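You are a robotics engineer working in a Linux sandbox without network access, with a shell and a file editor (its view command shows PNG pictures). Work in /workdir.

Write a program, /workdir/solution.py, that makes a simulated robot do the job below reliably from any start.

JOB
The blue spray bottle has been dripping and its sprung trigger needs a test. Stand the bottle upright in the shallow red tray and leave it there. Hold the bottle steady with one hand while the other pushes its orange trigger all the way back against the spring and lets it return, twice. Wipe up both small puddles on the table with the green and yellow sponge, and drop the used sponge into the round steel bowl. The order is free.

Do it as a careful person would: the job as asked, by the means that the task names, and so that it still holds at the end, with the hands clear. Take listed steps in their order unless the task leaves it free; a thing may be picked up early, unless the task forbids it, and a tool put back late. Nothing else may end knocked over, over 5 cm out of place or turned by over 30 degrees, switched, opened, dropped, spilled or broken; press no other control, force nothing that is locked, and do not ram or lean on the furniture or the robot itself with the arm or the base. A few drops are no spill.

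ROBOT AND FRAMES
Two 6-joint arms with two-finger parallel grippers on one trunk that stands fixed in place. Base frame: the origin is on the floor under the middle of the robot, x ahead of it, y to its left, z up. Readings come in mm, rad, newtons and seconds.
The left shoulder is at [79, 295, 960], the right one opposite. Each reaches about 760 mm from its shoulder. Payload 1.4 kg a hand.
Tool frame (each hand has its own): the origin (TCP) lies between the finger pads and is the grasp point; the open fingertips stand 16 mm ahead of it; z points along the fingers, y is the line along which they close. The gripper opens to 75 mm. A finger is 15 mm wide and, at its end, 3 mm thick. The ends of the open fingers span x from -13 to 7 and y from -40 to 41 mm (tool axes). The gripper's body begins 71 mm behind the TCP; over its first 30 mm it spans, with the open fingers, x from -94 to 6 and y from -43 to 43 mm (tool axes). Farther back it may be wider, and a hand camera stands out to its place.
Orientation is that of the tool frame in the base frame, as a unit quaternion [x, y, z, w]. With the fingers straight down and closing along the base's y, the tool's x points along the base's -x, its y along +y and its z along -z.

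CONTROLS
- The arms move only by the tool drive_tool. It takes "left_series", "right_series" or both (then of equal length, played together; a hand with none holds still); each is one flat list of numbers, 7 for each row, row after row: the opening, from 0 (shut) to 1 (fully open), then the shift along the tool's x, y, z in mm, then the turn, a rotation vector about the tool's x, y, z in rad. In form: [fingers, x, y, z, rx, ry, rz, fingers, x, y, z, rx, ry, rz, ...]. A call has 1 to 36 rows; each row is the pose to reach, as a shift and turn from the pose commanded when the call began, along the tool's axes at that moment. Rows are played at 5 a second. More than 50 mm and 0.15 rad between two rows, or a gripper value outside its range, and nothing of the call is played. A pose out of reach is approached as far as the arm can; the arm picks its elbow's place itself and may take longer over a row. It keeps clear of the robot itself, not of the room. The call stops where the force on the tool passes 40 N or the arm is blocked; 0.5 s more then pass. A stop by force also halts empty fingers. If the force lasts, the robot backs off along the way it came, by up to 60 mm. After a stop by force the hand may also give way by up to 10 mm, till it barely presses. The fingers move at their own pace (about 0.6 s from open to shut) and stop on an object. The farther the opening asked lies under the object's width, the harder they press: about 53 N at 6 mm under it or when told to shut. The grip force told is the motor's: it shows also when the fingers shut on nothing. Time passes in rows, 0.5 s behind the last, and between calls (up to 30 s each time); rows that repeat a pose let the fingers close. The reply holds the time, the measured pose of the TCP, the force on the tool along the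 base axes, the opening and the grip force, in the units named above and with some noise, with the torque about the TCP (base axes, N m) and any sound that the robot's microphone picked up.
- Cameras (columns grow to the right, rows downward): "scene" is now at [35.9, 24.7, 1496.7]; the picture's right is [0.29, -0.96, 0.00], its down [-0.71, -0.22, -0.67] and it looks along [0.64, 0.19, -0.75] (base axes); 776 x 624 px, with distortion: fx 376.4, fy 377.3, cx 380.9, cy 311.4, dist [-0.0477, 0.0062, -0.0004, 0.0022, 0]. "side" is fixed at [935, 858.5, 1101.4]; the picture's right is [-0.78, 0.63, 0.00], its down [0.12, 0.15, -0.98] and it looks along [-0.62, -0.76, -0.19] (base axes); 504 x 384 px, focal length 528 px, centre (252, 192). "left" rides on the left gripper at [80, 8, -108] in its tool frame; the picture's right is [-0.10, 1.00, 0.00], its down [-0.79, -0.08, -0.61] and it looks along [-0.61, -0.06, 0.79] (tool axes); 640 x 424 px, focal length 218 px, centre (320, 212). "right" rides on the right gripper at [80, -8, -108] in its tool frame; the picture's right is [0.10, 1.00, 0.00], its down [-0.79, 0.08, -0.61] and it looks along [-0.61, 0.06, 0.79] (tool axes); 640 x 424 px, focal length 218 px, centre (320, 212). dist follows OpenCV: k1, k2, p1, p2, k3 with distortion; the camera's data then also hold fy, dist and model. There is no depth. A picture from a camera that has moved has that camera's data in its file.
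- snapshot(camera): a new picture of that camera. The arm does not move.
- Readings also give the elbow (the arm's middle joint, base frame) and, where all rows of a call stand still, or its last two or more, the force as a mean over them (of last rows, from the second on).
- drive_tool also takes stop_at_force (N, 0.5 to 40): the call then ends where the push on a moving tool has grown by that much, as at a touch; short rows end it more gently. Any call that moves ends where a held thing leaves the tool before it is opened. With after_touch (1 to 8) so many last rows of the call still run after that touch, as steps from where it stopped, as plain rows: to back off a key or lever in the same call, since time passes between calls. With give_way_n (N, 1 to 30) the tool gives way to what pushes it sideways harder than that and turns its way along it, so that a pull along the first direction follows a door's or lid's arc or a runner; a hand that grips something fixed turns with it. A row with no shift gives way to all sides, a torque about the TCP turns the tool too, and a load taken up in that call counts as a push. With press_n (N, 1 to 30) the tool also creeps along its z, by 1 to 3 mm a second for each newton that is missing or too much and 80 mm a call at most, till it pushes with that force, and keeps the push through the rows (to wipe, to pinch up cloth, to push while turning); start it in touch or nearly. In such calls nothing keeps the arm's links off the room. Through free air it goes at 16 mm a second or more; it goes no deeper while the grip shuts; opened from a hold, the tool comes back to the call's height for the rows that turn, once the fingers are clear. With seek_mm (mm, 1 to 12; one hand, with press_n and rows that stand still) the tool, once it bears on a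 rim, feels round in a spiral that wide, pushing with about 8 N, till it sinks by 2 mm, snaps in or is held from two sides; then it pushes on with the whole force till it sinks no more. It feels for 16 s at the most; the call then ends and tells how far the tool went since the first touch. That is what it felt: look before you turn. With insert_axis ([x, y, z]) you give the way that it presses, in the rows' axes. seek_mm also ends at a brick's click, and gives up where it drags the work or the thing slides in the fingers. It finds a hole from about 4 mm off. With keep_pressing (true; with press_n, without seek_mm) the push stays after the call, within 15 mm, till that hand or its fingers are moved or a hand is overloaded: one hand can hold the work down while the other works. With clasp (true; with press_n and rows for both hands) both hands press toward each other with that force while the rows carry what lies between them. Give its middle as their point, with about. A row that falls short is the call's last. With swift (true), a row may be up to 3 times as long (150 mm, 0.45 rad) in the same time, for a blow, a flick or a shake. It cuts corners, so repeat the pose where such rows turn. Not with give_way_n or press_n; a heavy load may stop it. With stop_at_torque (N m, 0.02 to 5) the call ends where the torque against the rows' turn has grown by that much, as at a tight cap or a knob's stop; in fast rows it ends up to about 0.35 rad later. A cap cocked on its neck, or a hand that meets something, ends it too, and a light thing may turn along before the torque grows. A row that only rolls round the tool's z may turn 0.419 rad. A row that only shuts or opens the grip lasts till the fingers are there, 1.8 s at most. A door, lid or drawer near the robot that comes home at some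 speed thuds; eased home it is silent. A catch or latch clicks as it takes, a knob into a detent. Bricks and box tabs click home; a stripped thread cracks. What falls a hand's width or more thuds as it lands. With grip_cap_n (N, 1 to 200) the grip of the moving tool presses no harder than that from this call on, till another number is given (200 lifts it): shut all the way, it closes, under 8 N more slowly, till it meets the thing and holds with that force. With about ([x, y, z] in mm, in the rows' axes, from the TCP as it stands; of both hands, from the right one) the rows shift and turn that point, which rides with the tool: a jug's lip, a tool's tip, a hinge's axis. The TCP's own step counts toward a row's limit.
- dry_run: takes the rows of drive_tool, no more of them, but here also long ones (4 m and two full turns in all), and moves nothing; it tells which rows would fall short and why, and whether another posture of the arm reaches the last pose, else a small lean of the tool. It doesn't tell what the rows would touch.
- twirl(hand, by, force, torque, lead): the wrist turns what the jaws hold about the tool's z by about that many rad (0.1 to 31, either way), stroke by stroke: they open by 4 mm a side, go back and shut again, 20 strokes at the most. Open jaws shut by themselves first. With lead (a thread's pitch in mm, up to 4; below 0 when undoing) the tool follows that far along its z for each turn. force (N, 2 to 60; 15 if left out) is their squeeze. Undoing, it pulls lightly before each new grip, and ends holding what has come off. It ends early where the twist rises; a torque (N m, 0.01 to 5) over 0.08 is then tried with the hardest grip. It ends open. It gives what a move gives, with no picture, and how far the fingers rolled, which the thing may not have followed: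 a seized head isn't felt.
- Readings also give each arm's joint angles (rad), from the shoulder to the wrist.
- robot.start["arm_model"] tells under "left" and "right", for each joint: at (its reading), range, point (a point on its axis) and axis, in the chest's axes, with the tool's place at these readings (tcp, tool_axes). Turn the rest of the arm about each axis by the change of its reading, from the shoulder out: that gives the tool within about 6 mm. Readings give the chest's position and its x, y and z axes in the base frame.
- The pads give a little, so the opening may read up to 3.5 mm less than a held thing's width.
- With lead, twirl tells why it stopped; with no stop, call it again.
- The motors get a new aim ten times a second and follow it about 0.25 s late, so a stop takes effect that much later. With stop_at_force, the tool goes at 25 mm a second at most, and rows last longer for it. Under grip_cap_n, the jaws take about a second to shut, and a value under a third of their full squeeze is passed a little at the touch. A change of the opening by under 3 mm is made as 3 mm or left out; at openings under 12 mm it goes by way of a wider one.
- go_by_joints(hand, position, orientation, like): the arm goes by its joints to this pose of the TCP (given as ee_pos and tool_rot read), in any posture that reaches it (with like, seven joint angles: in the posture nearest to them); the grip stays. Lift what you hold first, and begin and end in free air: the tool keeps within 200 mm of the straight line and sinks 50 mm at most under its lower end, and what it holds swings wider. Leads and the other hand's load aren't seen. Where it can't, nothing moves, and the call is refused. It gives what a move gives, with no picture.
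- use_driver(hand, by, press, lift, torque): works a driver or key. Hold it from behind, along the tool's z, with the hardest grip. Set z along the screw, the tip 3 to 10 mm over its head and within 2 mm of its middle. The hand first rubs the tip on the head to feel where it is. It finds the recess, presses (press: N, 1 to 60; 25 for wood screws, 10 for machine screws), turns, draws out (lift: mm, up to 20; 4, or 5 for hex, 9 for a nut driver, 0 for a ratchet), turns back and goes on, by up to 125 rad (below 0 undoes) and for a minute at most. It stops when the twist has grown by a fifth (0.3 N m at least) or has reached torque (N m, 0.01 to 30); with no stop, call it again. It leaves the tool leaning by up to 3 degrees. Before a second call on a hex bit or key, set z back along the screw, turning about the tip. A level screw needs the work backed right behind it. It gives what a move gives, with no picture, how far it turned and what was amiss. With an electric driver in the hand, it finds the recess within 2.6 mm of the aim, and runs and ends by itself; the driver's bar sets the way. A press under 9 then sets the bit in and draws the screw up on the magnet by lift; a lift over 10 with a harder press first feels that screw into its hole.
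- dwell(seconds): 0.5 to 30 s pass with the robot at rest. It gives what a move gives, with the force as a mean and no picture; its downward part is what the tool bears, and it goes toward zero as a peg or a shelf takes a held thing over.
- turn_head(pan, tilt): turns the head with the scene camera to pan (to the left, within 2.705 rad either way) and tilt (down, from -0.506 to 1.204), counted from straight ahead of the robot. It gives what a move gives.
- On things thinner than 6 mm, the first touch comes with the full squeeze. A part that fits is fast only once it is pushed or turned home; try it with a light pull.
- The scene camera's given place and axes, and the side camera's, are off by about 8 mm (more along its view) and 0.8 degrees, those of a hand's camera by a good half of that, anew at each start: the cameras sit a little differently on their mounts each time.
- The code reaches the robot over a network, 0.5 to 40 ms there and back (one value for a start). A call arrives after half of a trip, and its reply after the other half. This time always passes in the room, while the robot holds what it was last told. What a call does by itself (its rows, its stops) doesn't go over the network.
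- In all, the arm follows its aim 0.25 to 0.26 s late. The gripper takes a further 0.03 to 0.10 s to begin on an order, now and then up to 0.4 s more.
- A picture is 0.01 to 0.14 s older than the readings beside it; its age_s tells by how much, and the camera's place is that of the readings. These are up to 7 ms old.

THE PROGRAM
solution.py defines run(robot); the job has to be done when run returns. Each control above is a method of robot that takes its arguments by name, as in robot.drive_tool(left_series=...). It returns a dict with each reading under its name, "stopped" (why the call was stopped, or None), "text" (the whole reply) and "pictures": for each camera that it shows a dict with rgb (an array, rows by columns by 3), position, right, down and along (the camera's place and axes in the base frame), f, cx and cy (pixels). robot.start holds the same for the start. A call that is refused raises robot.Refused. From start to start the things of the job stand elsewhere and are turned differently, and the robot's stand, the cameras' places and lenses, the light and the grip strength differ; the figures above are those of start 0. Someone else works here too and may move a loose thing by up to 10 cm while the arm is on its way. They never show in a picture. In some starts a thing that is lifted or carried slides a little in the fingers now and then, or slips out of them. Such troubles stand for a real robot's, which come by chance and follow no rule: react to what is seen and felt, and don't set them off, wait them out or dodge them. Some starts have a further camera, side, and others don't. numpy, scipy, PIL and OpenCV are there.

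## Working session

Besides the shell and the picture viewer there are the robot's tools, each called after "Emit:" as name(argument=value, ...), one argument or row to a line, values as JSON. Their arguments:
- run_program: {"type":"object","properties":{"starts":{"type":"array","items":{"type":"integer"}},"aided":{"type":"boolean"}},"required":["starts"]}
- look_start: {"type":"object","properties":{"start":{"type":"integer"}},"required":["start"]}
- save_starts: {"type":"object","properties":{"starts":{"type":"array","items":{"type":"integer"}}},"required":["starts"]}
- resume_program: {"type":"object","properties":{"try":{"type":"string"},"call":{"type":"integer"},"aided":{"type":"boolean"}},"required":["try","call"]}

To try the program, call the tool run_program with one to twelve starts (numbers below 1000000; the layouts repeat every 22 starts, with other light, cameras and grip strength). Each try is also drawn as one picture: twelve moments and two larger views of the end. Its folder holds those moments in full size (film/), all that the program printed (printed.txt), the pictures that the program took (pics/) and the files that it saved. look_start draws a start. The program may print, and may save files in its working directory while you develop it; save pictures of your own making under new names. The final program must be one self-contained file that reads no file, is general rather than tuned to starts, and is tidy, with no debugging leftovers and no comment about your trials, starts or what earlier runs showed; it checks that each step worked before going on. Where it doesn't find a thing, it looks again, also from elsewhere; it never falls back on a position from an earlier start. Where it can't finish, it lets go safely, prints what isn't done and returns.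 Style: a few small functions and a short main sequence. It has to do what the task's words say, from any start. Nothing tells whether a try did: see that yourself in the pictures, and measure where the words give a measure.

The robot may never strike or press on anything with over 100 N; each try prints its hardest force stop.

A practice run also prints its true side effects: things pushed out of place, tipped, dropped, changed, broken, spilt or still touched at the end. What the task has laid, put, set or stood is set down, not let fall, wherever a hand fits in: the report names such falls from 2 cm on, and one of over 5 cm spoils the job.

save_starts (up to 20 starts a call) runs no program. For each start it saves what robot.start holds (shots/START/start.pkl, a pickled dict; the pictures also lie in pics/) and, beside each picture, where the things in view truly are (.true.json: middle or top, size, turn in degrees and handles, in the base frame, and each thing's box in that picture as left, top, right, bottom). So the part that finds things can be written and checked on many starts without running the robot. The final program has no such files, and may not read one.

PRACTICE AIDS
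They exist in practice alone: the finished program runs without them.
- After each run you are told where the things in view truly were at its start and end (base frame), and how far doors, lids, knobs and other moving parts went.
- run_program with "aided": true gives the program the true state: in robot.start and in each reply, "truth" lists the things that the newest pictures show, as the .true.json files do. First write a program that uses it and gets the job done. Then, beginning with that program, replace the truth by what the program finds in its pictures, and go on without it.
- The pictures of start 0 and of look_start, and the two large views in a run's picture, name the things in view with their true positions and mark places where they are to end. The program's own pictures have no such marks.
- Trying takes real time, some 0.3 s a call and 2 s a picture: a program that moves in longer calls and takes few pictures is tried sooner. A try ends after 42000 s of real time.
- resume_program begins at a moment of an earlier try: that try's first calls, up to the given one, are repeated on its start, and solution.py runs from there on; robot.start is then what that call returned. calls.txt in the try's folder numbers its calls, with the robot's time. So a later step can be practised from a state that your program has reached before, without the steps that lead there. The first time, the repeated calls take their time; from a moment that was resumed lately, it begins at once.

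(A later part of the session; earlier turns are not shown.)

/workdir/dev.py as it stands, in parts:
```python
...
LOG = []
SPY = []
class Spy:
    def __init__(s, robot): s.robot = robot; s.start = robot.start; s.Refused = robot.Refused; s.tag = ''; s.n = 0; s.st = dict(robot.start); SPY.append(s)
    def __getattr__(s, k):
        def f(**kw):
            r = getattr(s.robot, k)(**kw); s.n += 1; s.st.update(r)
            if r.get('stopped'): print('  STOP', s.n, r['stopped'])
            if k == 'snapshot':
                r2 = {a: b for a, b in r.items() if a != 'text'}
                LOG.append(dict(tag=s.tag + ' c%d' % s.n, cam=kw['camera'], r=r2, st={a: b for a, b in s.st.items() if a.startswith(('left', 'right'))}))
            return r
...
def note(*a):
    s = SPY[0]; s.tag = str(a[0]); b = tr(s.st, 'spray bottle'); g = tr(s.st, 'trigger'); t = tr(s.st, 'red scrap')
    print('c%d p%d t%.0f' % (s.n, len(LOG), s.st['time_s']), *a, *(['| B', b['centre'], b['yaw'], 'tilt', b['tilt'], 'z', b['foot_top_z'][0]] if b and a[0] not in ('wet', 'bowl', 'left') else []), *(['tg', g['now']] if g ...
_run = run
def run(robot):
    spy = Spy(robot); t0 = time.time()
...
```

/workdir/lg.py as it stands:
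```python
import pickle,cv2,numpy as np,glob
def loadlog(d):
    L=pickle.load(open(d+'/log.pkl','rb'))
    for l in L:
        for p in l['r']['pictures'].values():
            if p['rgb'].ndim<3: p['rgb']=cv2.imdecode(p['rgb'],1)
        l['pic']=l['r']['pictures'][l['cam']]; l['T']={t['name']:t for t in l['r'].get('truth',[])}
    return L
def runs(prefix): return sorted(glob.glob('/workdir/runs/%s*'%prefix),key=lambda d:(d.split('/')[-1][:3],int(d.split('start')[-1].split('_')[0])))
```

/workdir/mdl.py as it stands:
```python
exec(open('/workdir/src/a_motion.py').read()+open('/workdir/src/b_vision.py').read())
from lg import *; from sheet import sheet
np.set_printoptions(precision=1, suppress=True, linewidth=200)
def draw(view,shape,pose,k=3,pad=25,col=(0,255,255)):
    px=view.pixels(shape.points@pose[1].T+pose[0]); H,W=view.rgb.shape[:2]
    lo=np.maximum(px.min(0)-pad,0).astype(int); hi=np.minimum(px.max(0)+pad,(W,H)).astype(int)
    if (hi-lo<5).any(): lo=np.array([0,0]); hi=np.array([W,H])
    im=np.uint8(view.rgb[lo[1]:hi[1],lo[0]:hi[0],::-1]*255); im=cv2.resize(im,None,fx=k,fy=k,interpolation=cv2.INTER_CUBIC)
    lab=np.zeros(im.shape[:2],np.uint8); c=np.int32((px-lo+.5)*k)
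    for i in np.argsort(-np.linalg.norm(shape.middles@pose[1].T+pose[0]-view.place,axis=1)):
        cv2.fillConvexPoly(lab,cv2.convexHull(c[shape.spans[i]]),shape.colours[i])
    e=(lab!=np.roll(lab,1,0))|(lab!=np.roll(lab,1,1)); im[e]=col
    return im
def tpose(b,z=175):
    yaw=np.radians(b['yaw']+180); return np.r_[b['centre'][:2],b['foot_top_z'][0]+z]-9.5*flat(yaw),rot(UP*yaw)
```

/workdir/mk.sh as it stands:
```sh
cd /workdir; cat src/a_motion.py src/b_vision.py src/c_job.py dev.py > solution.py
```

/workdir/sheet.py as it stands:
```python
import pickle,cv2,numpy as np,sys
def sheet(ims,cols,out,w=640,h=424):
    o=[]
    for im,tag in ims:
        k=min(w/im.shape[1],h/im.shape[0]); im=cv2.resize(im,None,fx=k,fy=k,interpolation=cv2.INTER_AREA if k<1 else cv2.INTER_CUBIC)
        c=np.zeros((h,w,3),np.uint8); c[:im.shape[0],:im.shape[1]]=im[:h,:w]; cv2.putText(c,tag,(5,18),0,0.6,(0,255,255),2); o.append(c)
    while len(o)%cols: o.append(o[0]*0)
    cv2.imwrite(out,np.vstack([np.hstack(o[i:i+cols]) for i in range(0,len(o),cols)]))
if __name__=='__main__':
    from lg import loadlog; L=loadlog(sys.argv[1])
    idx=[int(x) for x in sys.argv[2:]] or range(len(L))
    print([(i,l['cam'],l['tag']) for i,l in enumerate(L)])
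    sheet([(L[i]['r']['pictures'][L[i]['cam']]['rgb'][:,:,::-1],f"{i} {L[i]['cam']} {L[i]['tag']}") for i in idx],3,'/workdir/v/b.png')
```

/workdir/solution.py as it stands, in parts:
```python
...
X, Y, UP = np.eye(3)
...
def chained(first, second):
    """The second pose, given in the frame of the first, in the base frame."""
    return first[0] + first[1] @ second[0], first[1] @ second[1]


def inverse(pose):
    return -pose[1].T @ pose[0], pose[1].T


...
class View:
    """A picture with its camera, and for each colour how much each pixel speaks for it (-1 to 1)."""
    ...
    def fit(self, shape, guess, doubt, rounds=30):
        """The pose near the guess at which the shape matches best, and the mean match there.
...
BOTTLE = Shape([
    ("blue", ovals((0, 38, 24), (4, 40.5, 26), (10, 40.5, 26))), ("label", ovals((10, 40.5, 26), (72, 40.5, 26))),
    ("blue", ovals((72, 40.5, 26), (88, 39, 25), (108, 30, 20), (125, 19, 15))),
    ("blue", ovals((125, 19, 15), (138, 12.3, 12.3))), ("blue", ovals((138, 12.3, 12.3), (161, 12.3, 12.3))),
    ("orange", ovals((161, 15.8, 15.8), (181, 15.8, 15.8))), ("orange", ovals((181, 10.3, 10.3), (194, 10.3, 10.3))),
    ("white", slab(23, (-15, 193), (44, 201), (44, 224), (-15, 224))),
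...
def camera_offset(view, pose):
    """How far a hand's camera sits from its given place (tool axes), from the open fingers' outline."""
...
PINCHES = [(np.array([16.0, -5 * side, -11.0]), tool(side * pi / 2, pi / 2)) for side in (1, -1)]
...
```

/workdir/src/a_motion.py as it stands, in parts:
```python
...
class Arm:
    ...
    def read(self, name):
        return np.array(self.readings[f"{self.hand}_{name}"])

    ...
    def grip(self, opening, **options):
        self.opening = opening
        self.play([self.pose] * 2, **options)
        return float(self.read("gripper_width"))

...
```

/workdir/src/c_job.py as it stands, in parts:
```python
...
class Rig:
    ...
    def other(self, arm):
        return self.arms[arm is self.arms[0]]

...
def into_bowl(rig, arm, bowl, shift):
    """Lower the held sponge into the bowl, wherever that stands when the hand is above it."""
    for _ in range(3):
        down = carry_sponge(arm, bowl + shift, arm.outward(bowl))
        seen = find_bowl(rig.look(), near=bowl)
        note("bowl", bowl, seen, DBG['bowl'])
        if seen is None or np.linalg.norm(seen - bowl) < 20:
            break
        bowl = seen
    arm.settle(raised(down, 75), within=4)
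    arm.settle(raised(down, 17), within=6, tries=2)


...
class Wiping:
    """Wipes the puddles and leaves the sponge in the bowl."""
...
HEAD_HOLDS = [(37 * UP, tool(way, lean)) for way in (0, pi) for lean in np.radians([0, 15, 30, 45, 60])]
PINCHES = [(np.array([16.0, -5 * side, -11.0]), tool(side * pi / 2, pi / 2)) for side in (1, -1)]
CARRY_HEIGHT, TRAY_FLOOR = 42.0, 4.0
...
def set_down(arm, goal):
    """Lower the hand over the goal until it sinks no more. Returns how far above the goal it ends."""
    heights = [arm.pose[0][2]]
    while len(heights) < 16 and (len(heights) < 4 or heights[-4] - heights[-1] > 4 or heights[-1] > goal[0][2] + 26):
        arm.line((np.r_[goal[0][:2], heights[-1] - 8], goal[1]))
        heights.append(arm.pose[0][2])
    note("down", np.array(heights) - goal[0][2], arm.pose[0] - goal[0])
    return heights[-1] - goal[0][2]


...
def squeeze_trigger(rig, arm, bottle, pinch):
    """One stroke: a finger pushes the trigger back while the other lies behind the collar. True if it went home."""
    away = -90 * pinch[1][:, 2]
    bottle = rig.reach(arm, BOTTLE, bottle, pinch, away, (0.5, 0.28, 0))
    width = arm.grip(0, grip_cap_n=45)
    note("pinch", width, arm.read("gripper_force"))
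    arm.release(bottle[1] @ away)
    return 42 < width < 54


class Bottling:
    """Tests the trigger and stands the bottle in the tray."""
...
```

```bash
cd /workdir && grep -v '^$' runs/011_start0/printed.txt; ls runs/011_start0
```

```text
c6 p3 t4 wet [array([501. ,  89.6, 760. ]), array([597.6, 220.1, 760. ])] bowl [532. 444. 760.]
c8 p4 t8 reach left 0.45 [-10.8   9.3  -7.9] [-1.4  6.   0.8] 0.63 | B [420.0, -103.0, 872.0] -177.0 tilt 0 z 760.0
c12 p5 t11 reach left 0 [5.2 2.1 1.9] [-0.   0.1  0.6] 0.57 | B [420.0, -103.0, 872.0] -177.0 tilt 0 z 760.0
c14 p5 t13 reached [-1.5  0.5 -0.9] | B [420.0, -103.0, 872.0] -177.0 tilt 0 z 760.0
c32 p6 t55 bowl [532. 444. 760.] [518. 426. 760.] (np.float64(0.5076263181785192), np.float64(0.39033104939222185))
c34 p7 t56 bowl [518. 426. 760.] [532. 442. 760.] (np.float64(0.45329666278318576), np.float64(0.4096842489316199))
c36 p8 t57 bowl [532. 442. 760.] [518. 424. 760.] (np.float64(0.5227370334763984), np.float64(0.4212608030427854))
c40 p9 t60 left []
c44 p10 t65 wet [] bowl [536. 444. 760.]
c45 p11 t65 bottle [ 414.8 -112.1  930. ] 2 tray [554.6 -63.4 760. ] 70 | B [420.0, -103.0, 872.0] -177.0 tilt 0 z 760.0
c45 p11 t65 plan right hold 4 twist 0 to [554.6 -63.4 934. ] 70 tray first 0.09 173 | B [420.0, -103.0, 872.0] -177.0 tilt 0 z 760.0
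c47 p12 t70 reach right 0.5 [9.  7.4 0.8] [ 0.5 -3.4 -1.1] 0.55 | B [420.0, -103.0, 872.0] -177.0 tilt 0 z 760.0
c52 p13 t74 reach right 0 [-2.1  0.8  1.6] [ 0.  -1.4  0.4] 0.58 | B [420.0, -103.0, 872.0] -177.0 tilt 0 z 760.0
c54 p13 t77 reached [-0.6  0.1 -1. ] | B [420.0, -103.0, 872.0] -177.0 tilt 0 z 760.0
c57 p14 t82 reach left 0.5 [  5.2  10.4 -18.4] [-1.1  5.5  2.4] 0.61 | B [420.0, -103.0, 872.0] -177.0 tilt 0 z 760.0
c63 p15 t87 reach left 0.28 [ 6.5 -3.9  5.6] [ 0.2  1.  -0.3] 0.6 | B [420.0, -103.0, 872.0] -177.0 tilt 0 z 760.0
c66 p16 t89 reach left 0 [-1.3  0.8 -0.3] [-0.6  0.4  0.3] 0.73 | B [420.0, -103.0, 872.0] -177.0 tilt 0 z 760.0
c71 p16 t94 reached [-2.8 -1.   3. ] | B [422.0, -112.0, 873.0] -178.0 tilt 1 z 760.0
c72 p16 t96 pinch 51.0 41.7 | B [424.0, -116.0, 873.0] -179.0 tilt 1 z 760.0 tg 20.0
c76 p17 t99 reach left 0.5 [  5.2  14.  -19.7] [-2.   5.9  1.9] 0.64 | B [419.0, -103.0, 872.0] -175.0 tilt 0 z 760.0
c79 p18 t101 reach left 0.28 [ 4.7 -8.2  6.9] [ 0.6  1.  -0.2] 0.57 | B [419.0, -103.0, 872.0] -175.0 tilt 0 z 760.0
c81 p19 t103 reach left 0 [0.4 0.9 0.1] [-0.3  0.4  0.6] 0.73 | B [419.0, -103.0, 872.0] -175.0 tilt 0 z 760.0
c86 p19 t108 reached [-3.3 -2.2  2.1] | B [422.0, -112.0, 873.0] -177.0 tilt 1 z 760.0
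c87 p19 t109 pinch 50.4 41.2 | B [424.0, -118.0, 873.0] -179.0 tilt 1 z 760.0 tg 20.0
c95 p19 t120 lifted | B [419.0, -104.0, 909.0] -176.0 tilt 0 z 797.0
c100 p20 t125 aim 0.41 [545.7 -72.3 964.1] [563.5 -62.7 760. ] [ 2.2  0.8 72.3] | B [542.0, -56.0, 909.0] -109.0 tilt 2 z 796.0 T [555.0, -55.0]
c100 p20 t125   foot [-14.4  -5.3  34.2] [  8.4   9.6 -30.4] [-1.2 -1.8 -2.5] | B [542.0, -56.0, 909.0] -109.0 tilt 2 z 796.0
c103 p21 t127 aim 0.42 [554.9 -64.4 973.2] [561.2 -63.2 760. ] [-0.2 -0.8 70.4] | B [553.0, -49.0, 918.0] -111.0 tilt 1 z 806.0 T [555.0, -55.0]
c103 p21 t127   foot [ 2.5 -0.1 43.2] [  0.5   1.2 -39.3] [-0.3  0.7 -0.7] | B [553.0, -49.0, 918.0] -111.0 tilt 1 z 806.0
c114 p21 t136 down [39.3 39.4 38.8 34.3 25.5 18.4  9.9  2.5 -2.4 -2.1 -2.7 -2.9] [ 3.   2.3 -2.9] | B [559.0, -44.0, 878.0] -111.0 tilt 2 z 764.0 T [555.0, -55.0]
c118 p22 t142 bottle [565.8 -58.7 930. ] 70 tray [563.9 -63.6 760. ] 69 | B [563.0, -43.0, 877.0] -112.0 tilt 0 z 765.0
calls 118 real 378
calls.txt
film
film.png
log.pkl
pics
printed.txt
solution.py
```

View /workdir/runs/011_start0/film.png

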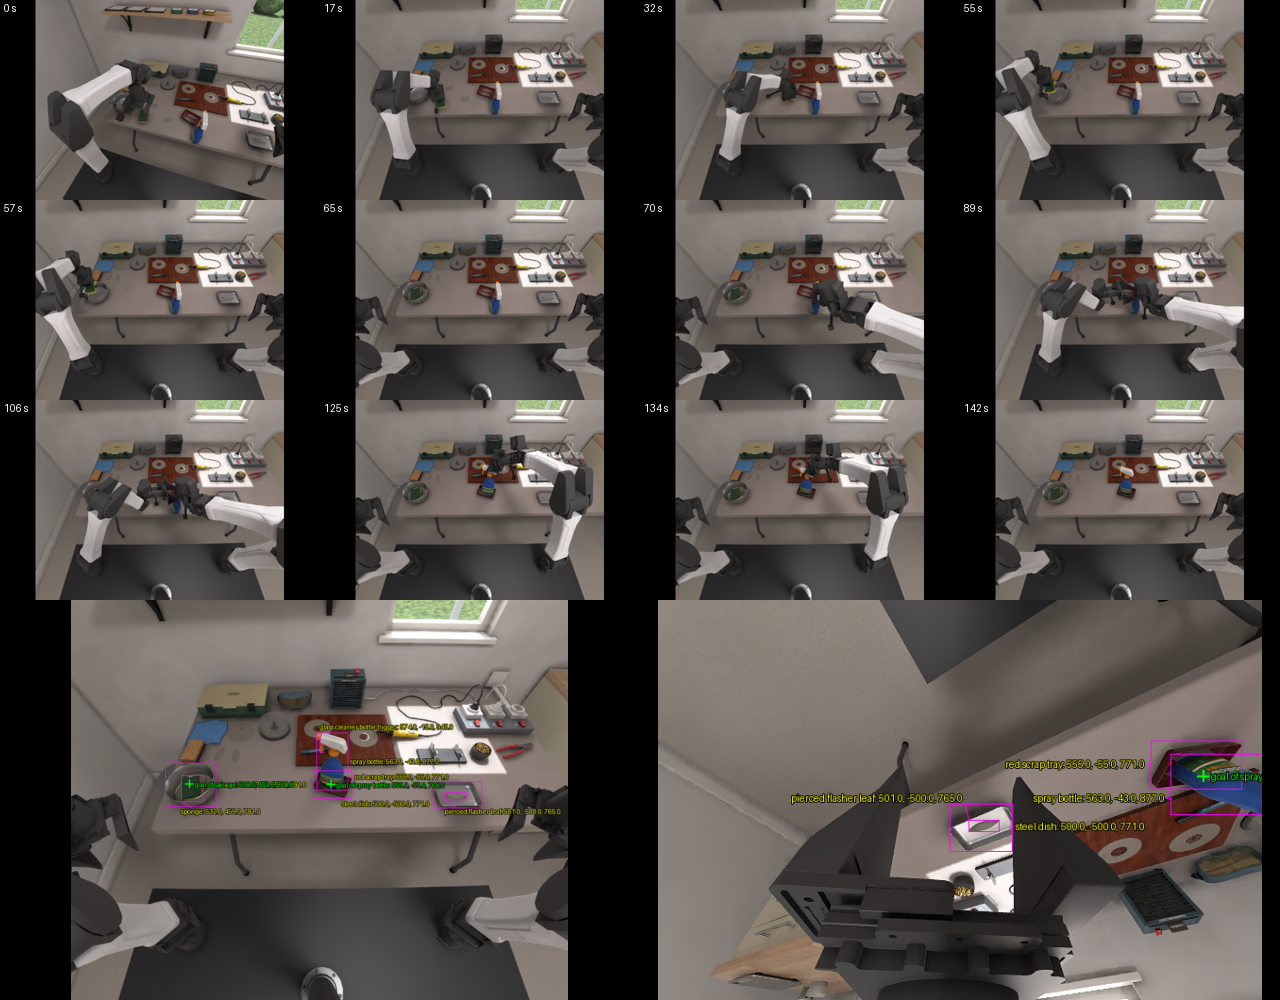

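```bash
cd /workdir && python3 sheet.py runs/011_start0 6 7 8 13 14 15 16 20 21; cat runs/011_start0/calls.txt | sed -n 55,90p | cut -c1-200
```

```text
[(0, 'left', ' c4'), (1, 'right', ' c5'), (2, 'scene', ' c6'), (3, 'left', 'wet c8'), (4, 'left', 'reach c12'), (5, 'scene', 'reached c32'), (6, 'scene', 'bowl c34'), (7, 'scene', 'bowl c36'), (8, 'scene', 'bowl c40'), (9, 'scene', 'left c44'), (10, 'scene', 'wet c45'), (11, 'right', 'plan c47'), (12, 'right', 'reach c52'), (13, 'left', 'reached c57'), (14, 'left', 'reach c63'), (15, 'left', 'reach c66'), (16, 'left', 'pinch c76'), (17, 'left', 'reach c79'), (18, 'left', 'reach c81'), (19, 'scene', 'lifted c100'), (20, 'scene', '  foot c103'), (21, 'scene', 'down c118')]
55 77.8 s drive_tool
56 82.3 s drive_tool
57 82.3 s snapshot
58 84.0 s drive_tool
59 84.8 s drive_tool
60 85.5 s drive_tool
61 86.2 s drive_tool
62 86.9 s drive_tool
63 86.9 s snapshot
64 88.6 s drive_tool
65 89.3 s drive_tool
66 89.3 s snapshot
67 91.2 s drive_tool
68 91.9 s drive_tool
69 92.7 s drive_tool
70 93.4 s drive_tool
71 94.2 s drive_tool
72 95.7 s drive_tool
73 96.6 s drive_tool
74 98.1 s drive_tool
75 98.8 s drive_tool
76 98.8 s snapshot
77 100.6 s drive_tool
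78 101.3 s drive_tool
79 101.3 s snapshot
80 103.0 s drive_tool
81 103.0 s snapshot
82 104.9 s drive_tool
83 105.7 s drive_tool
84 106.4 s drive_tool
85 107.1 s drive_tool
86 107.8 s drive_tool
87 109.1 s drive_tool
88 110.0 s drive_tool
89 111.5 s drive_tool
90 116.3 s drive_tool
```

View /workdir/v/b.png

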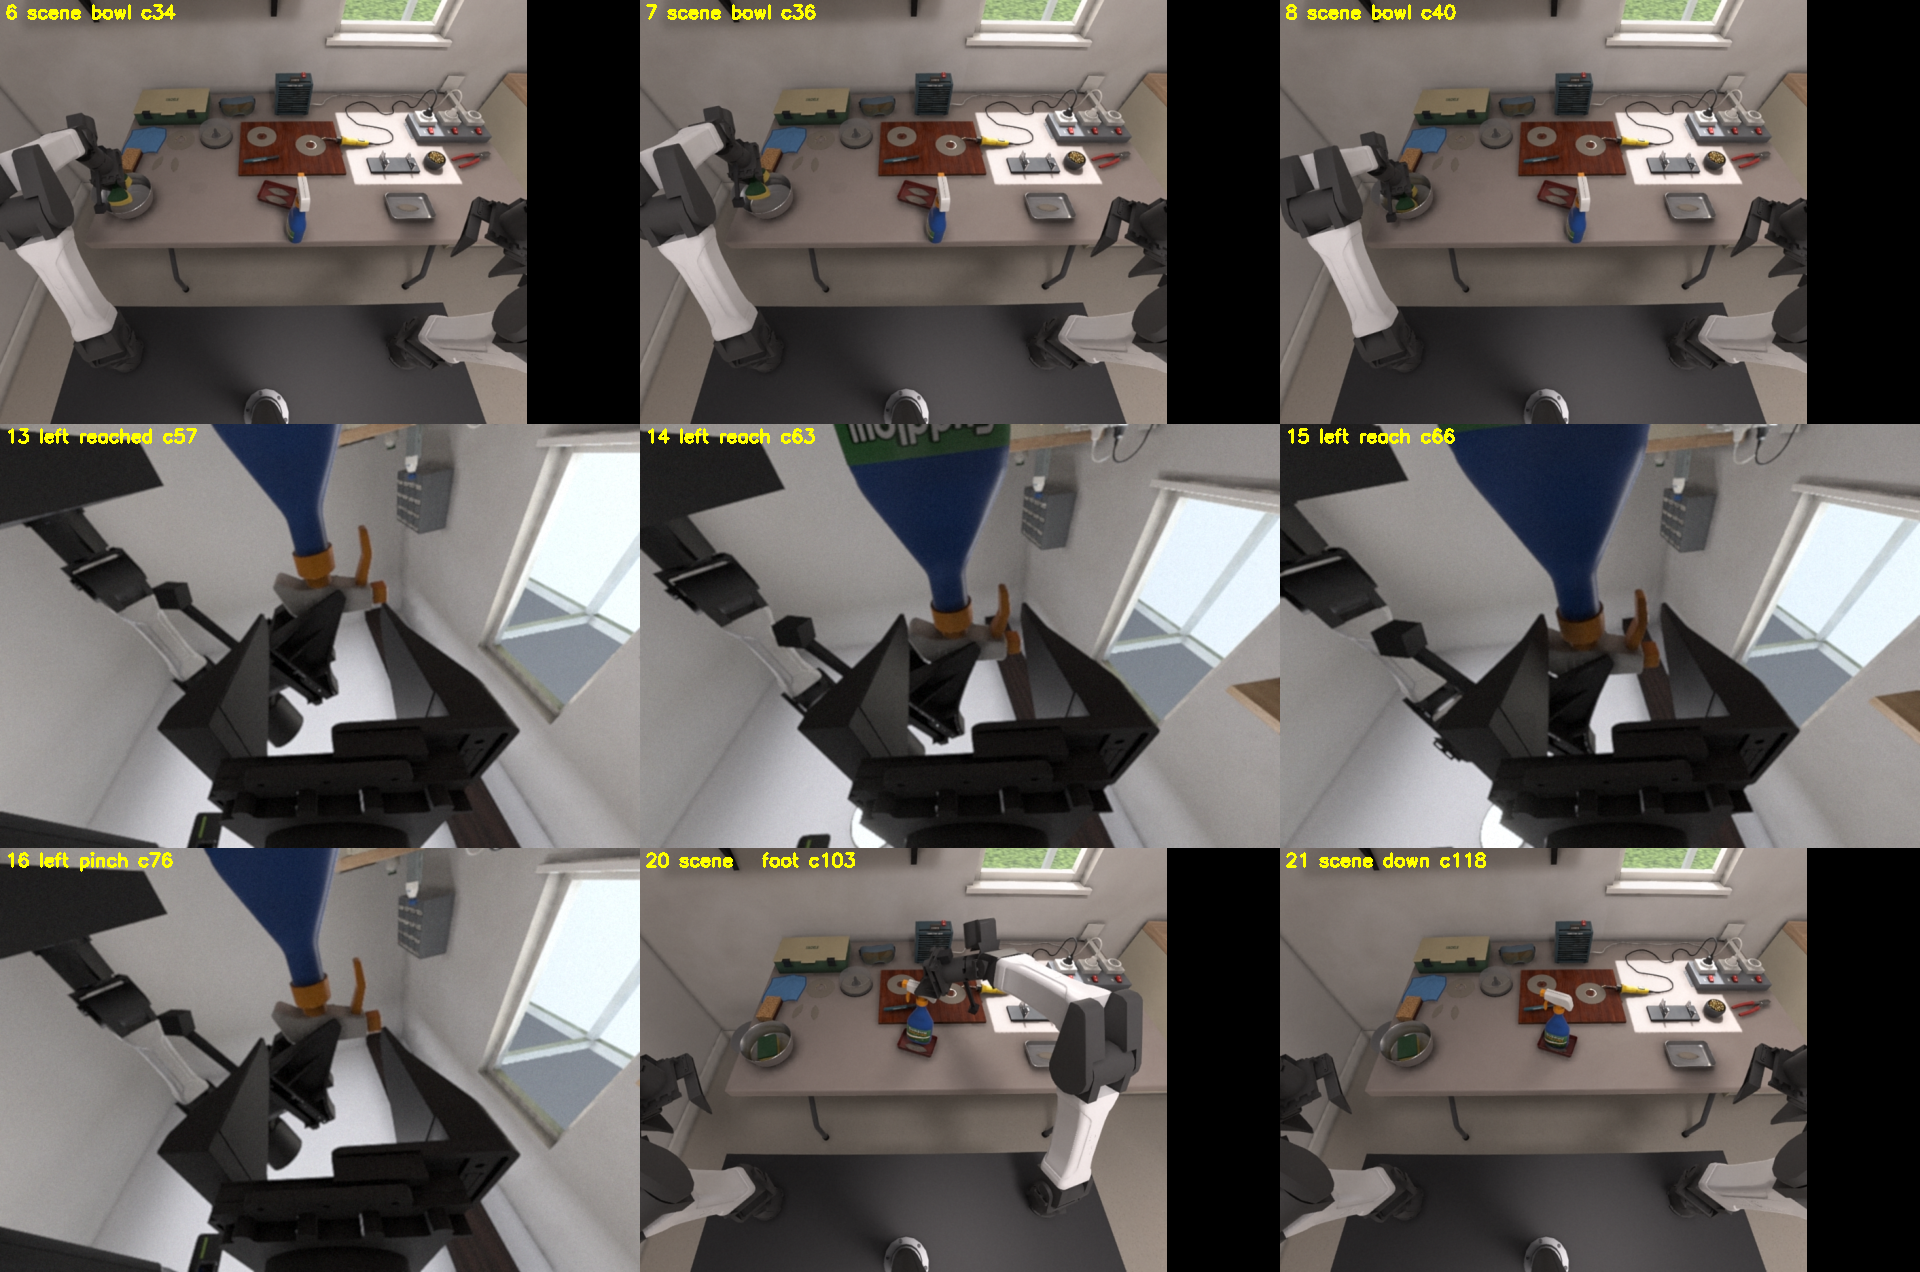

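```bash
cd /workdir && python3 - <<'E'
s=open('src/c_job.py').read()
s=s.replace('''    width = arm.grip(0, grip_cap_n=45)
    note("pinch", width, arm.read("gripper_force"))
''','''    peek(arm.hand, rig.other(arm).hand)
    width = arm.grip(0, grip_cap_n=45)
    note("pinch", width, arm.read("gripper_force"))
    peek(arm.hand)
''')
open('src/c_job.py','w').write(s)
d=open('dev.py').read()
d=d.replace("_run = run\n","""def peek(*cams):
    for c in cams if PEEK else []: SPY[0].snapshot(camera=c)
if SKIP_WIPE: Wiping.advance = lambda s, rig: True
if SKIP_BOTTLE: Bottling.advance = lambda s, rig: True
_run = run
""")
open('dev.py','w').write(d)
open('mk.sh','w').write('''cd /workdir; (cat src/a_motion.py src/b_vision.py src/c_job.py; echo; echo "SKIP_WIPE = SKIP_BOTTLE = PEEK = False"; for a in "$@"; do echo "$a = True"; done; cat dev.py) > solution.py; python3 -c "import solution"\n''')
E
bash mk.sh SKIP_WIPE PEEK; cat > pr.sh <<'E'
#!/bin/bash
# print logs: pr.sh PREFIX [egrep pattern]
for d in $(ls -d /workdir/runs/$1* | sort -V); do echo "== $(basename $d)"; grep -v '^$' $d/printed.txt | grep -E "${2:-.}" | sed 's/\.0\([],]\)/\1/g; s/  */ /g' | cut -c1-${3:-200}; done
E
chmod +x pr.sh
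```

```text
(no output)
```

Emit:
run_program(
  starts=[0,1,2,3],
  aided=true,
)

```text
start 0: the program ran to its end; ended at 80 s after 81 calls; force stops 0; side effects: sponge was laid on the spill, not wiped over it; picture: runs/012_start0/film.png
truly, at the start (base frame, mm): spray bottle middle [420.0, -103.0, 872.0], turned -177.0 degrees; red scrap tray middle [555.0, -55.0, 771.0], turned -110.0 degrees; glass cleaner bottle trigger middle [451.0, -101.0, 940.0], turned to -0.0 degrees (shut 0.0, open 20.0); sponge middle [469.0, 268.0, 776.0]; rinse bowl middle [536.0, 453.0, 791.0], turned 124.0 degrees; steel dish middle [500.0, -500.0, 771.0], turned -90.0 degrees; pierced flasher leaf middle [501.0, -500.0, 765.0], turned -88.0 degrees; spoilt leaf middle [539.0, -49.0, 765.0], turned -102.0 degrees
truly, at the end (base frame, mm): spray bottle middle [564.0, -47.0, 877.0], turned -112.0 degrees; red scrap tray middle [555.0, -55.0, 771.0], turned -110.0 degrees; glass cleaner bottle trigger middle [575.0, -18.0, 945.0], turned to -0.0 degrees (shut 0.0, open 20.0); sponge middle [469.0, 268.0, 776.0]; rinse bowl middle [536.0, 453.0, 791.0], turned 124.0 degrees; steel dish middle [500.0, -500.0, 771.0], turned -90.0 degrees; pierced flasher leaf middle [501.0, -500.0, 765.0], turned -88.0 degrees
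truly, parts that move: glass cleaner bottle trigger turns from 0 (shut) to 20 (open) degrees: -0 at the start, -0 to 20 on the way, -0 at the end

start 1: the program ran to its end; ended at 73 s after 75 calls; force stops 0; side effects: sponge was laid on the spill, not wiped over it; picture: runs/012_start1/film.png
truly, at the start (base frame, mm): spray bottle middle [453.0, -205.0, 872.0], turned -164.0 degrees; red scrap tray middle [473.0, -83.0, 771.0], turned 156.0 degrees; glass cleaner bottle trigger middle [483.0, -196.0, 940.0], turned to -0.0 degrees (shut 0.0, open 20.0); sponge middle [405.0, 180.0, 776.0]; rinse bowl middle [435.0, 344.0, 791.0], turned 175.0 degrees; steel dish middle [450.0, -550.0, 771.0], turned -90.0 degrees; pierced flasher leaf middle [451.0, -550.0, 765.0], turned -88.0 degrees; spoilt leaf middle [480.0, -67.0, 765.0], turned 164.0 degrees; spoilt leaf middle [466.0, -100.0, 765.0], turned -11.0 degrees
truly, at the end (base frame, mm): spray bottle middle [488.0, -93.0, 877.0], turned 156.0 degrees; red scrap tray middle [473.0, -83.0, 771.0], turned 156.0 degrees; glass cleaner bottle trigger middle [516.0, -105.0, 945.0], turned to -0.0 degrees (shut 0.0, open 20.0); sponge middle [405.0, 180.0, 776.0]; rinse bowl middle [435.0, 344.0, 791.0], turned 175.0 degrees; steel dish middle [450.0, -550.0, 771.0], turned -90.0 degrees; pierced flasher leaf middle [451.0, -550.0, 765.0], turned -88.0 degrees
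truly, parts that move: glass cleaner bottle trigger turns from 0 (shut) to 20 (open) degrees: -0 at the start, -0 to 20 on the way, -0 at the end

start 2: the program ran to its end; ended at 73 s after 77 calls; force stops 0; side effects: sponge was laid on the spill, not wiped over it; picture: runs/012_start2/film.png
truly, at the start (base frame, mm): spray bottle middle [516.0, -228.0, 872.0], turned 164.0 degrees; red scrap tray middle [507.0, -100.0, 771.0], turned -159.0 degrees; glass cleaner bottle trigger middle [546.0, -236.0, 940.0], turned to -0.0 degrees (shut 0.0, open 20.0); sponge middle [356.0, 116.0, 776.0]; rinse bowl middle [442.0, 424.0, 791.0], turned -62.0 degrees; steel dish middle [450.0, -550.0, 771.0], turned -90.0 degrees; pierced flasher leaf middle [451.0, -550.0, 765.0], turned -88.0 degrees; spoilt leaf middle [501.0, -84.0, 765.0], turned -151.0 degrees
truly, at the end (base frame, mm): spray bottle middle [532.0, -104.0, 877.0], turned -160.0 degrees; red scrap tray middle [510.0, -104.0, 771.0], turned -160.0 degrees; glass cleaner bottle trigger middle [561.0, -94.0, 945.0], turned to -0.0 degrees (shut 0.0, open 20.0); sponge middle [356.0, 116.0, 776.0]; rinse bowl middle [442.0, 424.0, 791.0], turned -62.0 degrees; steel dish middle [450.0, -550.0, 771.0], turned -90.0 degrees; pierced flasher leaf middle [451.0, -550.0, 765.0], turned -88.0 degrees
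truly, parts that move: glass cleaner bottle trigger turns from 0 (shut) to 20 (open) degrees: -0 at the start, -0 to 20 on the way, -0 at the end

start 3: the program ran to its end; ended at 78 s after 73 calls; force stops 0; side effects: sponge was laid on the spill, not wiped over it; picture: runs/012_start3/film.png
truly, at the start (base frame, mm): spray bottle middle [443.0, -241.0, 872.0], turned -76.0 degrees; red scrap tray middle [445.0, -55.0, 771.0], turned -23.0 degrees; glass cleaner bottle trigger middle [436.0, -211.0, 940.0], turned to -0.0 degrees (shut 0.0, open 20.0); sponge middle [358.0, 232.0, 776.0]; rinse bowl middle [446.0, 446.0, 791.0], turned -47.0 degrees; steel dish middle [450.0, -500.0, 771.0], turned -90.0 degrees; pierced flasher leaf middle [451.0, -500.0, 765.0], turned -88.0 degrees; spoilt leaf middle [452.0, -38.0, 765.0], turned 171.0 degrees; spoilt leaf middle [438.0, -71.0, 765.0], turned -15.0 degrees; iron stand middle [645.0, -505.0, 787.0], turned -90.0 degrees
truly, at the end (base frame, mm): spray bottle middle [467.0, -54.0, 877.0], turned 158.0 degrees; red scrap tray middle [445.0, -55.0, 771.0], turned -23.0 degrees; glass cleaner bottle trigger middle [496.0, -66.0, 945.0], turned to -0.0 degrees (shut 0.0, open 20.0); sponge middle [358.0, 232.0, 776.0]; rinse bowl middle [446.0, 446.0, 791.0], turned -47.0 degrees; steel dish middle [450.0, -500.0, 771.0], turned -90.0 degrees; pierced flasher leaf middle [451.0, -500.0, 765.0], turned -88.0 degrees
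truly, parts that move: glass cleaner bottle trigger turns from 0 (shut) to 20 (open) degrees: -0 at the start, -0 to 20 on the way, -0 at the end
```

```bash
cd /workdir; ./pr.sh 012 'plan|reached|pinch|STOP|start|foot|down|calls|Error|not done'
```

```text
== 012_start0
c6 p3 t4 plan right hold 4 twist 0 to [554.8 -63.4 934. ] 70 tray first 0.09 47 | B [420, -103, 872] -177.0 tilt 0 z 760.0
c14 p5 t15 reached [-1. -0.9 -1.1] | B [420, -103, 872] -177.0 tilt 0 z 760.0
c31 p8 t33 reached [-2.9 -1.4 3.3] | B [423, -112, 873] -178.0 tilt 0 z 760.0
c34 p10 t34 pinch 50.7 40.3 | B [424, -117, 873] -179.0 tilt 1 z 760.0 tg 20.0
c49 p14 t47 reached [-2.4 -1.6 3.4] | B [421, -111, 873] -177.0 tilt 0 z 760.0
c52 p16 t48 pinch 51.0 40.9 | B [423, -115, 873] -178.0 tilt 1 z 760.0 tg 20.0
c65 p18 t64 foot [-6.5 -5.9 44.4] [ 3.6 9.4 -40.6] [-1. -0.9 -2. ] | B [548, -56, 920] -110.0 tilt 1 z 807.0
c69 p19 t67 foot [ 2.1 2.1 44.1] [ -0.5 -0.6 -40.2] [-0.4 0.4 -0.2] | B [554, -48, 920] -112.0 tilt 1 z 807.0
c77 p19 t73 down [40.2 31.6 22.6 15.7 7.3 -0.8 -2.1 -2.2 -2.3] [ 4.3 1.9 -2.3] | B [560, -46, 878] -112.0 tilt 2 z 764.0 T [555, -55]
calls 81 real 172
== 012_start1
c6 p3 t5 plan right hold 2 twist 0 to [ 475.8 -102.9 934. ] -23 tray first 0.13 83 | B [453, -205, 872] -164.0 tilt 0 z 760.0
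c13 p5 t12 reached [ 0.4 -0.9 1.6] | B [453, -205, 872] -164.0 tilt 0 z 760.0
c27 p8 t28 reached [-1.7 -1.2 3.9] | B [454, -207, 872] -163.0 tilt 0 z 760.0
c30 p10 t30 pinch 52.6 43.5 | B [456, -208, 873] -163.0 tilt 1 z 760.0 tg 20.0
c46 p14 t43 reached [-2.6 -0.4 4.2] | B [454, -212, 873] -163.0 tilt 1 z 760.0
c49 p16 t44 pinch 50.8 41.2 | B [458, -215, 873] -164.0 tilt 1 z 760.0 tg 20.0
c61 p18 t59 foot [19.7 -0.1 47.4] [ -6.1 -5.1 -43.2] [ 1.4 3.8 -0.4] | B [499, -87, 914] 158.0 tilt 5 z 797.0
c63 p19 t60 foot [ 6.4 0.2 40.4] [ -0.5 -1. -36.5] [ 0.2 1.6 -0.8] | B [490, -90, 908] 157.0 tilt 2 z 793.0
c64 p20 t60 foot [ 8.5 -1. 40.1] [ -0.5 -1.6 -36.2] [ 0.7 2.1 -1.8] | B [490, -90, 907] 157.0 tilt 2 z 793.0
c66 p21 t62 foot [-0.8 -0.4 44. ] [ 1.2 0.2 -40. ] [ 0.1 0.1 -0.2] | B [487, -91, 907] 156.0 tilt 0 z 794.0
c71 p21 t66 down [40. 30.1 14.5 13.8 13.6 13.2] [-2.6 -1.5 13.2] | B [486, -93, 878] 156.0 tilt 1 z 765.0 T [473, -83]
calls 75 real 159
== 012_start2
c6 p3 t5 plan right hold 4 twist 0 to [ 508.2 -109.5 934. ] 20 tray then 0.01 101 | B [516, -228, 872] 164.0 tilt 0 z 760.0
c12 p5 t12 reached [0.2 0.6 0.8] | B [516, -228, 872] 164.0 tilt 0 z 760.0
c22 p6 t20 foot [-9.3 -8.9 45.8] [ 6.4 -3. -40.8] [ 3.4 -1. -1.8] | B [510, -99, 916] -158.0 tilt 3 z 801.0
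c25 p7 t22 foot [-2.3 2.7 39.4] [ 2.7 -1.4 -35.5] [-0.4 0.1 -0.7] | B [518, -96, 906] -159.0 tilt 1 z 793.0
c32 p7 t28 down [35.5 26.9 20.9 12.8 7.2 7.3 7.4 6.9] [3.8 1.6 6.9] | B [527, -95, 879] -160.0 tilt 3 z 764.0 T [507, -100]
c44 p10 t41 reached [-1.8 -0.7 2.4] | B [531, -103, 879] -161.0 tilt 3 z 764.0
c47 p12 t43 pinch 52.6 41.5 | B [532, -105, 879] -161.0 tilt 3 z 764.0 tg 20.0
c66 p16 t58 reached [-1.2 -0.4 0.6] | B [530, -108, 878] -162.0 tilt 2 z 764.0
c69 p18 t60 pinch 52.6 41.7 | B [531, -109, 878] -162.0 tilt 2 z 764.0 tg 20.0
calls 77 real 190
== 012_start3
c6 p3 t5 plan right hold 2 twist 4 to [443.7 -58.8 934. ] -21 tray first 1.58 47 | B [443, -241, 872] -76.0 tilt 0 z 760.0
c13 p5 t14 reached [-0.1 -0.8 -0.2] | B [443, -241, 872] -76.0 tilt 0 z 760.0
c26 p8 t30 reached [-0.3 0.7 3.9] | B [455, -244, 873] -96.0 tilt 2 z 760.0
c29 p10 t32 pinch 51.5 40.7 | B [456, -239, 874] -96.0 tilt 2 z 760.0 tg 20.0
c44 p14 t45 reached [0.7 0.7 3.6] | B [450, -240, 873] -95.0 tilt 1 z 760.0
c47 p16 t46 pinch 52.6 42.1 | B [451, -236, 874] -95.0 tilt 1 z 760.0 tg 20.0
c58 p18 t62 foot [ -2.7 -12.9 48.9] [ -4.4 2. -44.2] [ 3. -2. -1.9] | B [457, -66, 919] 161.0 tilt 3 z 805.0
c61 p19 t64 foot [-0. -4.1 43.3] [ 0.9 3.1 -39.2] [ 0.3 0.2 -0.6] | B [455, -63, 913] 159.0 tilt 1 z 799.0
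c69 p19 t71 down [39.2 37.3 32.5 22.8 15.3 4.2 3.8 4. 3.4] [2.9 2.6 3.4] | B [462, -56, 879] 158.0 tilt 3 z 764.0 T [445, -55]
calls 73 real 170
```

```bash
cd /workdir && cat > crop.py <<'E'
import sys,cv2,numpy as np
from lg import loadlog
from sheet import sheet
# usage: crop.py x0 y0 x1 y1 cols run:idx ...
x0,y0,x1,y1,cols=map(int,sys.argv[1:6]); ims=[]; cache={}
for a in sys.argv[6:]:
    r,ii=a.split(':'); L=cache.setdefault(r,None) or loadlog('runs/'+r); cache[r]=L
    for i in ii.split(','):
        l=L[int(i)]; im=l['pic']['rgb'][y0:y1,x0:x1,::-1]
        im=np.uint8(255*(im/255.)**0.6)
        ims.append((im,f"{r} {i} {l['cam']}"))
w=1600//cols
sheet(ims,cols,'v/b.png',w,int(w*(y1-y0)/(x1-x0)))
E
python3 crop.py 170 90 470 340 3 012_start0:8,9,10 012_start2:10,11,12
```

```text
(no output)
```

View /workdir/v/b.png

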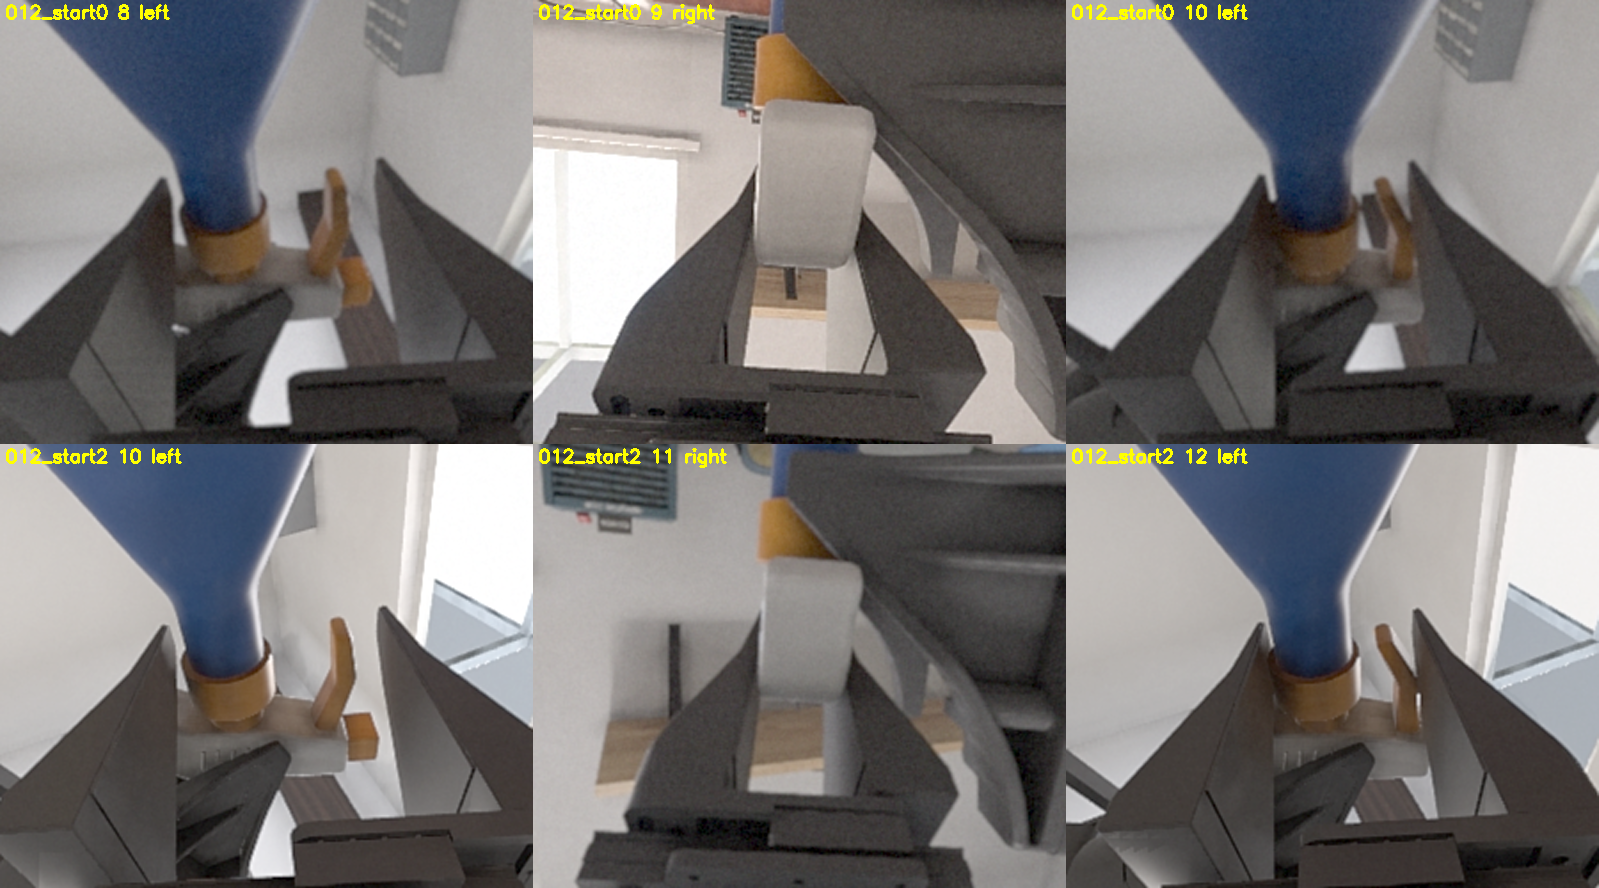

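```bash
cd /workdir && cat > t15.py <<'E'
import sys,numpy as np
from lg import *
from solution import *
from mdl import tpose
np.set_printoptions(precision=1,suppress=True)
for d in runs(sys.argv[1]):
    L=loadlog(d)
    def pose(l,h): return np.array(l['st'][h+'_ee_pos']),Rotation.from_quat(l['st'][h+'_tool_rot']).as_matrix()
    off={l['cam']:camera_offset(View(l['pic']),pose(l,l['cam'])) for l in L[:2]}
    for i,l in enumerate(L):
        if l['cam']=='left' and l['tag'].startswith(('reached','pinch')) and i>5:
            P=pose(l,'left')
            g=chained(P,inverse(PINCHES[1]))
            v=View(l['pic'],P[1]@off['left'])
            best=max([v.fit(BOTTLE,chained(P,inverse(p)),np.array([8,8,8,.04,.04,.05])) for p in PINCHES],key=lambda x:x[1])
            if best[1]<0.5: continue
            rel=chained(inverse(best[0]),P)
            print(d[-10:],i,l['tag'],round(best[1],2),rel[0]+170*UP,'z-axis',rel[1][:,2]*57.3,'y',rel[1][:,1]*57.3,'w',l['st']['left_gripper_width'])
E
python3 t15.py 012
```

```text
012_start0 8 reached c32 0.69 [ 18.8  15.6 153.6] z-axis [  1.4 -57.3   0.4] y [57.3  1.4  0. ] w 74.8
012_start0 10 pinch c35 0.68 [  9.6  15.9 152.9] z-axis [  0.6 -57.3  -0.4] y [57.2  0.7 -2.9] w 50.7
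012_start0 11 pinch c39 0.5 [  7.9  48.9 189.8] z-axis [  1.8 -57.3  -0.5] y [57.3  1.8  0.9] w 74.8
012_start0 14 reached c50 0.7 [ 19.4  14.3 153. ] z-axis [  1.  -57.3   1.3] y [57.3  1.  -0.2] w 74.4
012_start0 16 pinch c53 0.68 [  9.5  13.3 151.7] z-axis [  0.6 -57.3   0.8] y [57.2  0.6 -2.4] w 51.0
012_start1 8 reached c28 0.7 [ 19.9  10.8 152.9] z-axis [ -0.7 -57.3   1.4] y [57.3 -0.7  0.2] w 74.9
012_start1 10 pinch c31 0.69 [ 10.8  11.1 152.7] z-axis [  0.6 -57.3   1. ] y [57.3  0.6 -2.1] w 52.6
012_start1 11 pinch c35 0.52 [  8.4  79.7 149.3] z-axis [  0.8 -57.3  -1.3] y [57.2  0.8 -3. ] w 74.9
012_start1 14 reached c47 0.69 [ 21.3  13.3 153.8] z-axis [ -0.2 -57.3  -0.7] y [57.3 -0.2  0.1] w 74.9
012_start1 16 pinch c50 0.68 [  9.8  13.4 152.9] z-axis [  0.9 -57.3  -1.4] y [57.2  1.  -3. ] w 50.8
012_start2 10 reached c45 0.69 [ 19.5  13.2 155.6] z-axis [ -1.1 -57.3  -1. ] y [57.3 -1.1  0.3] w 74.9
012_start2 12 pinch c48 0.67 [ 12.   13.4 155.7] z-axis [  0.2 -57.3  -1.8] y [57.3  0.3 -1.3] w 52.6
012_start2 16 reached c67 0.71 [ 20.5  15.8 158.9] z-axis [  1.2 -57.3  -1.4] y [57.3  1.2  1. ] w 74.5
012_start2 18 pinch c70 0.69 [ 11.6  14.4 157.4] z-axis [ -0.1 -57.3  -1.9] y [57.3 -0.1 -0.4] w 52.6
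012_start3 8 reached c27 0.67 [ 10.7  14.6 154.1] z-axis [ -0.8 -57.3  -1.3] y [57.3 -0.8  0.2] w 74.9
012_start3 10 pinch c30 0.63 [  9.8  12.  152.8] z-axis [ -0.7 -57.3  -1.9] y [57.3 -0.6 -2.1] w 51.5
012_start3 11 pinch c34 0.5 [  9.1  87.2 151. ] z-axis [  1.7 -57.2   2.3] y [57.2  1.6 -2.8] w 74.9
012_start3 14 reached c45 0.67 [ 15.1  12.  154.4] z-axis [ -1.4 -57.3  -0.7] y [57.3 -1.4  1.7] w 74.9
012_start3 16 pinch c48 0.65 [ 10.9  11.3 153.5] z-axis [ -0.6 -57.3  -1.2] y [57.3 -0.5 -0.9] w 52.6
```

```bash
cd /workdir && python3 - <<'E'
s=open('src/c_job.py').read()
s=s.replace("np.array([16.0, -5 * side, -11.0])","np.array([13.5, -8 * side, -24.0])")
s=s.replace("(len(heights) < 4 or heights[-4] - heights[-1] > 4 or","(len(heights) < 3 or heights[-3] - heights[-1] > 3 or")
s=s.replace("seen is None or np.linalg.norm(seen - bowl) < 20","seen is None or np.linalg.norm(seen - bowl) < 28")
open('src/c_job.py','w').write(s)
d=open('dev.py').read()
d=d.replace("            if k == 'snapshot':","""            for t in r.get('truth', []):
                if t['name'] in ('spray bottle', 'sponge', 'rinse bowl', 'red scrap tray') or 'bowl' in t['name']:
                    c = np.array(t['centre']); o = LAST.get(t['name']); LAST[t['name']] = c
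                    near = min(np.linalg.norm(c - s.st[h + '_ee_pos']) for h in ('left', 'right'))
                    held = any(s.st[h + '_gripper_force'] > 5 and s.st[h + '_gripper_width'] > 5 and np.linalg.norm(c - s.st[h + '_ee_pos']) < 130 for h in ('left', 'right'))
                    if o is not None and np.linalg.norm(c - o) > 8 and not held: print('  MOVED c%d t%.0f' % (s.n, s.st['time_s']), t['name'], o, c, 'tilt', t['tilt'], 'yaw', t['yaw'], 'hand at', round(near))
            if 'heard' in r.get('text', '') or 'thud' in r.get('text', ''): print('  SOUND', s.n, [l for l in r['text'].splitlines() if 'heard' in l or 'thud' in l])
            if k == 'snapshot':""")
d=d.replace("SPY = []\n","SPY = []\nLAST = {}\n")
open('dev.py','w').write(d)
E
bash mk.sh
```

```text
(no output)
```

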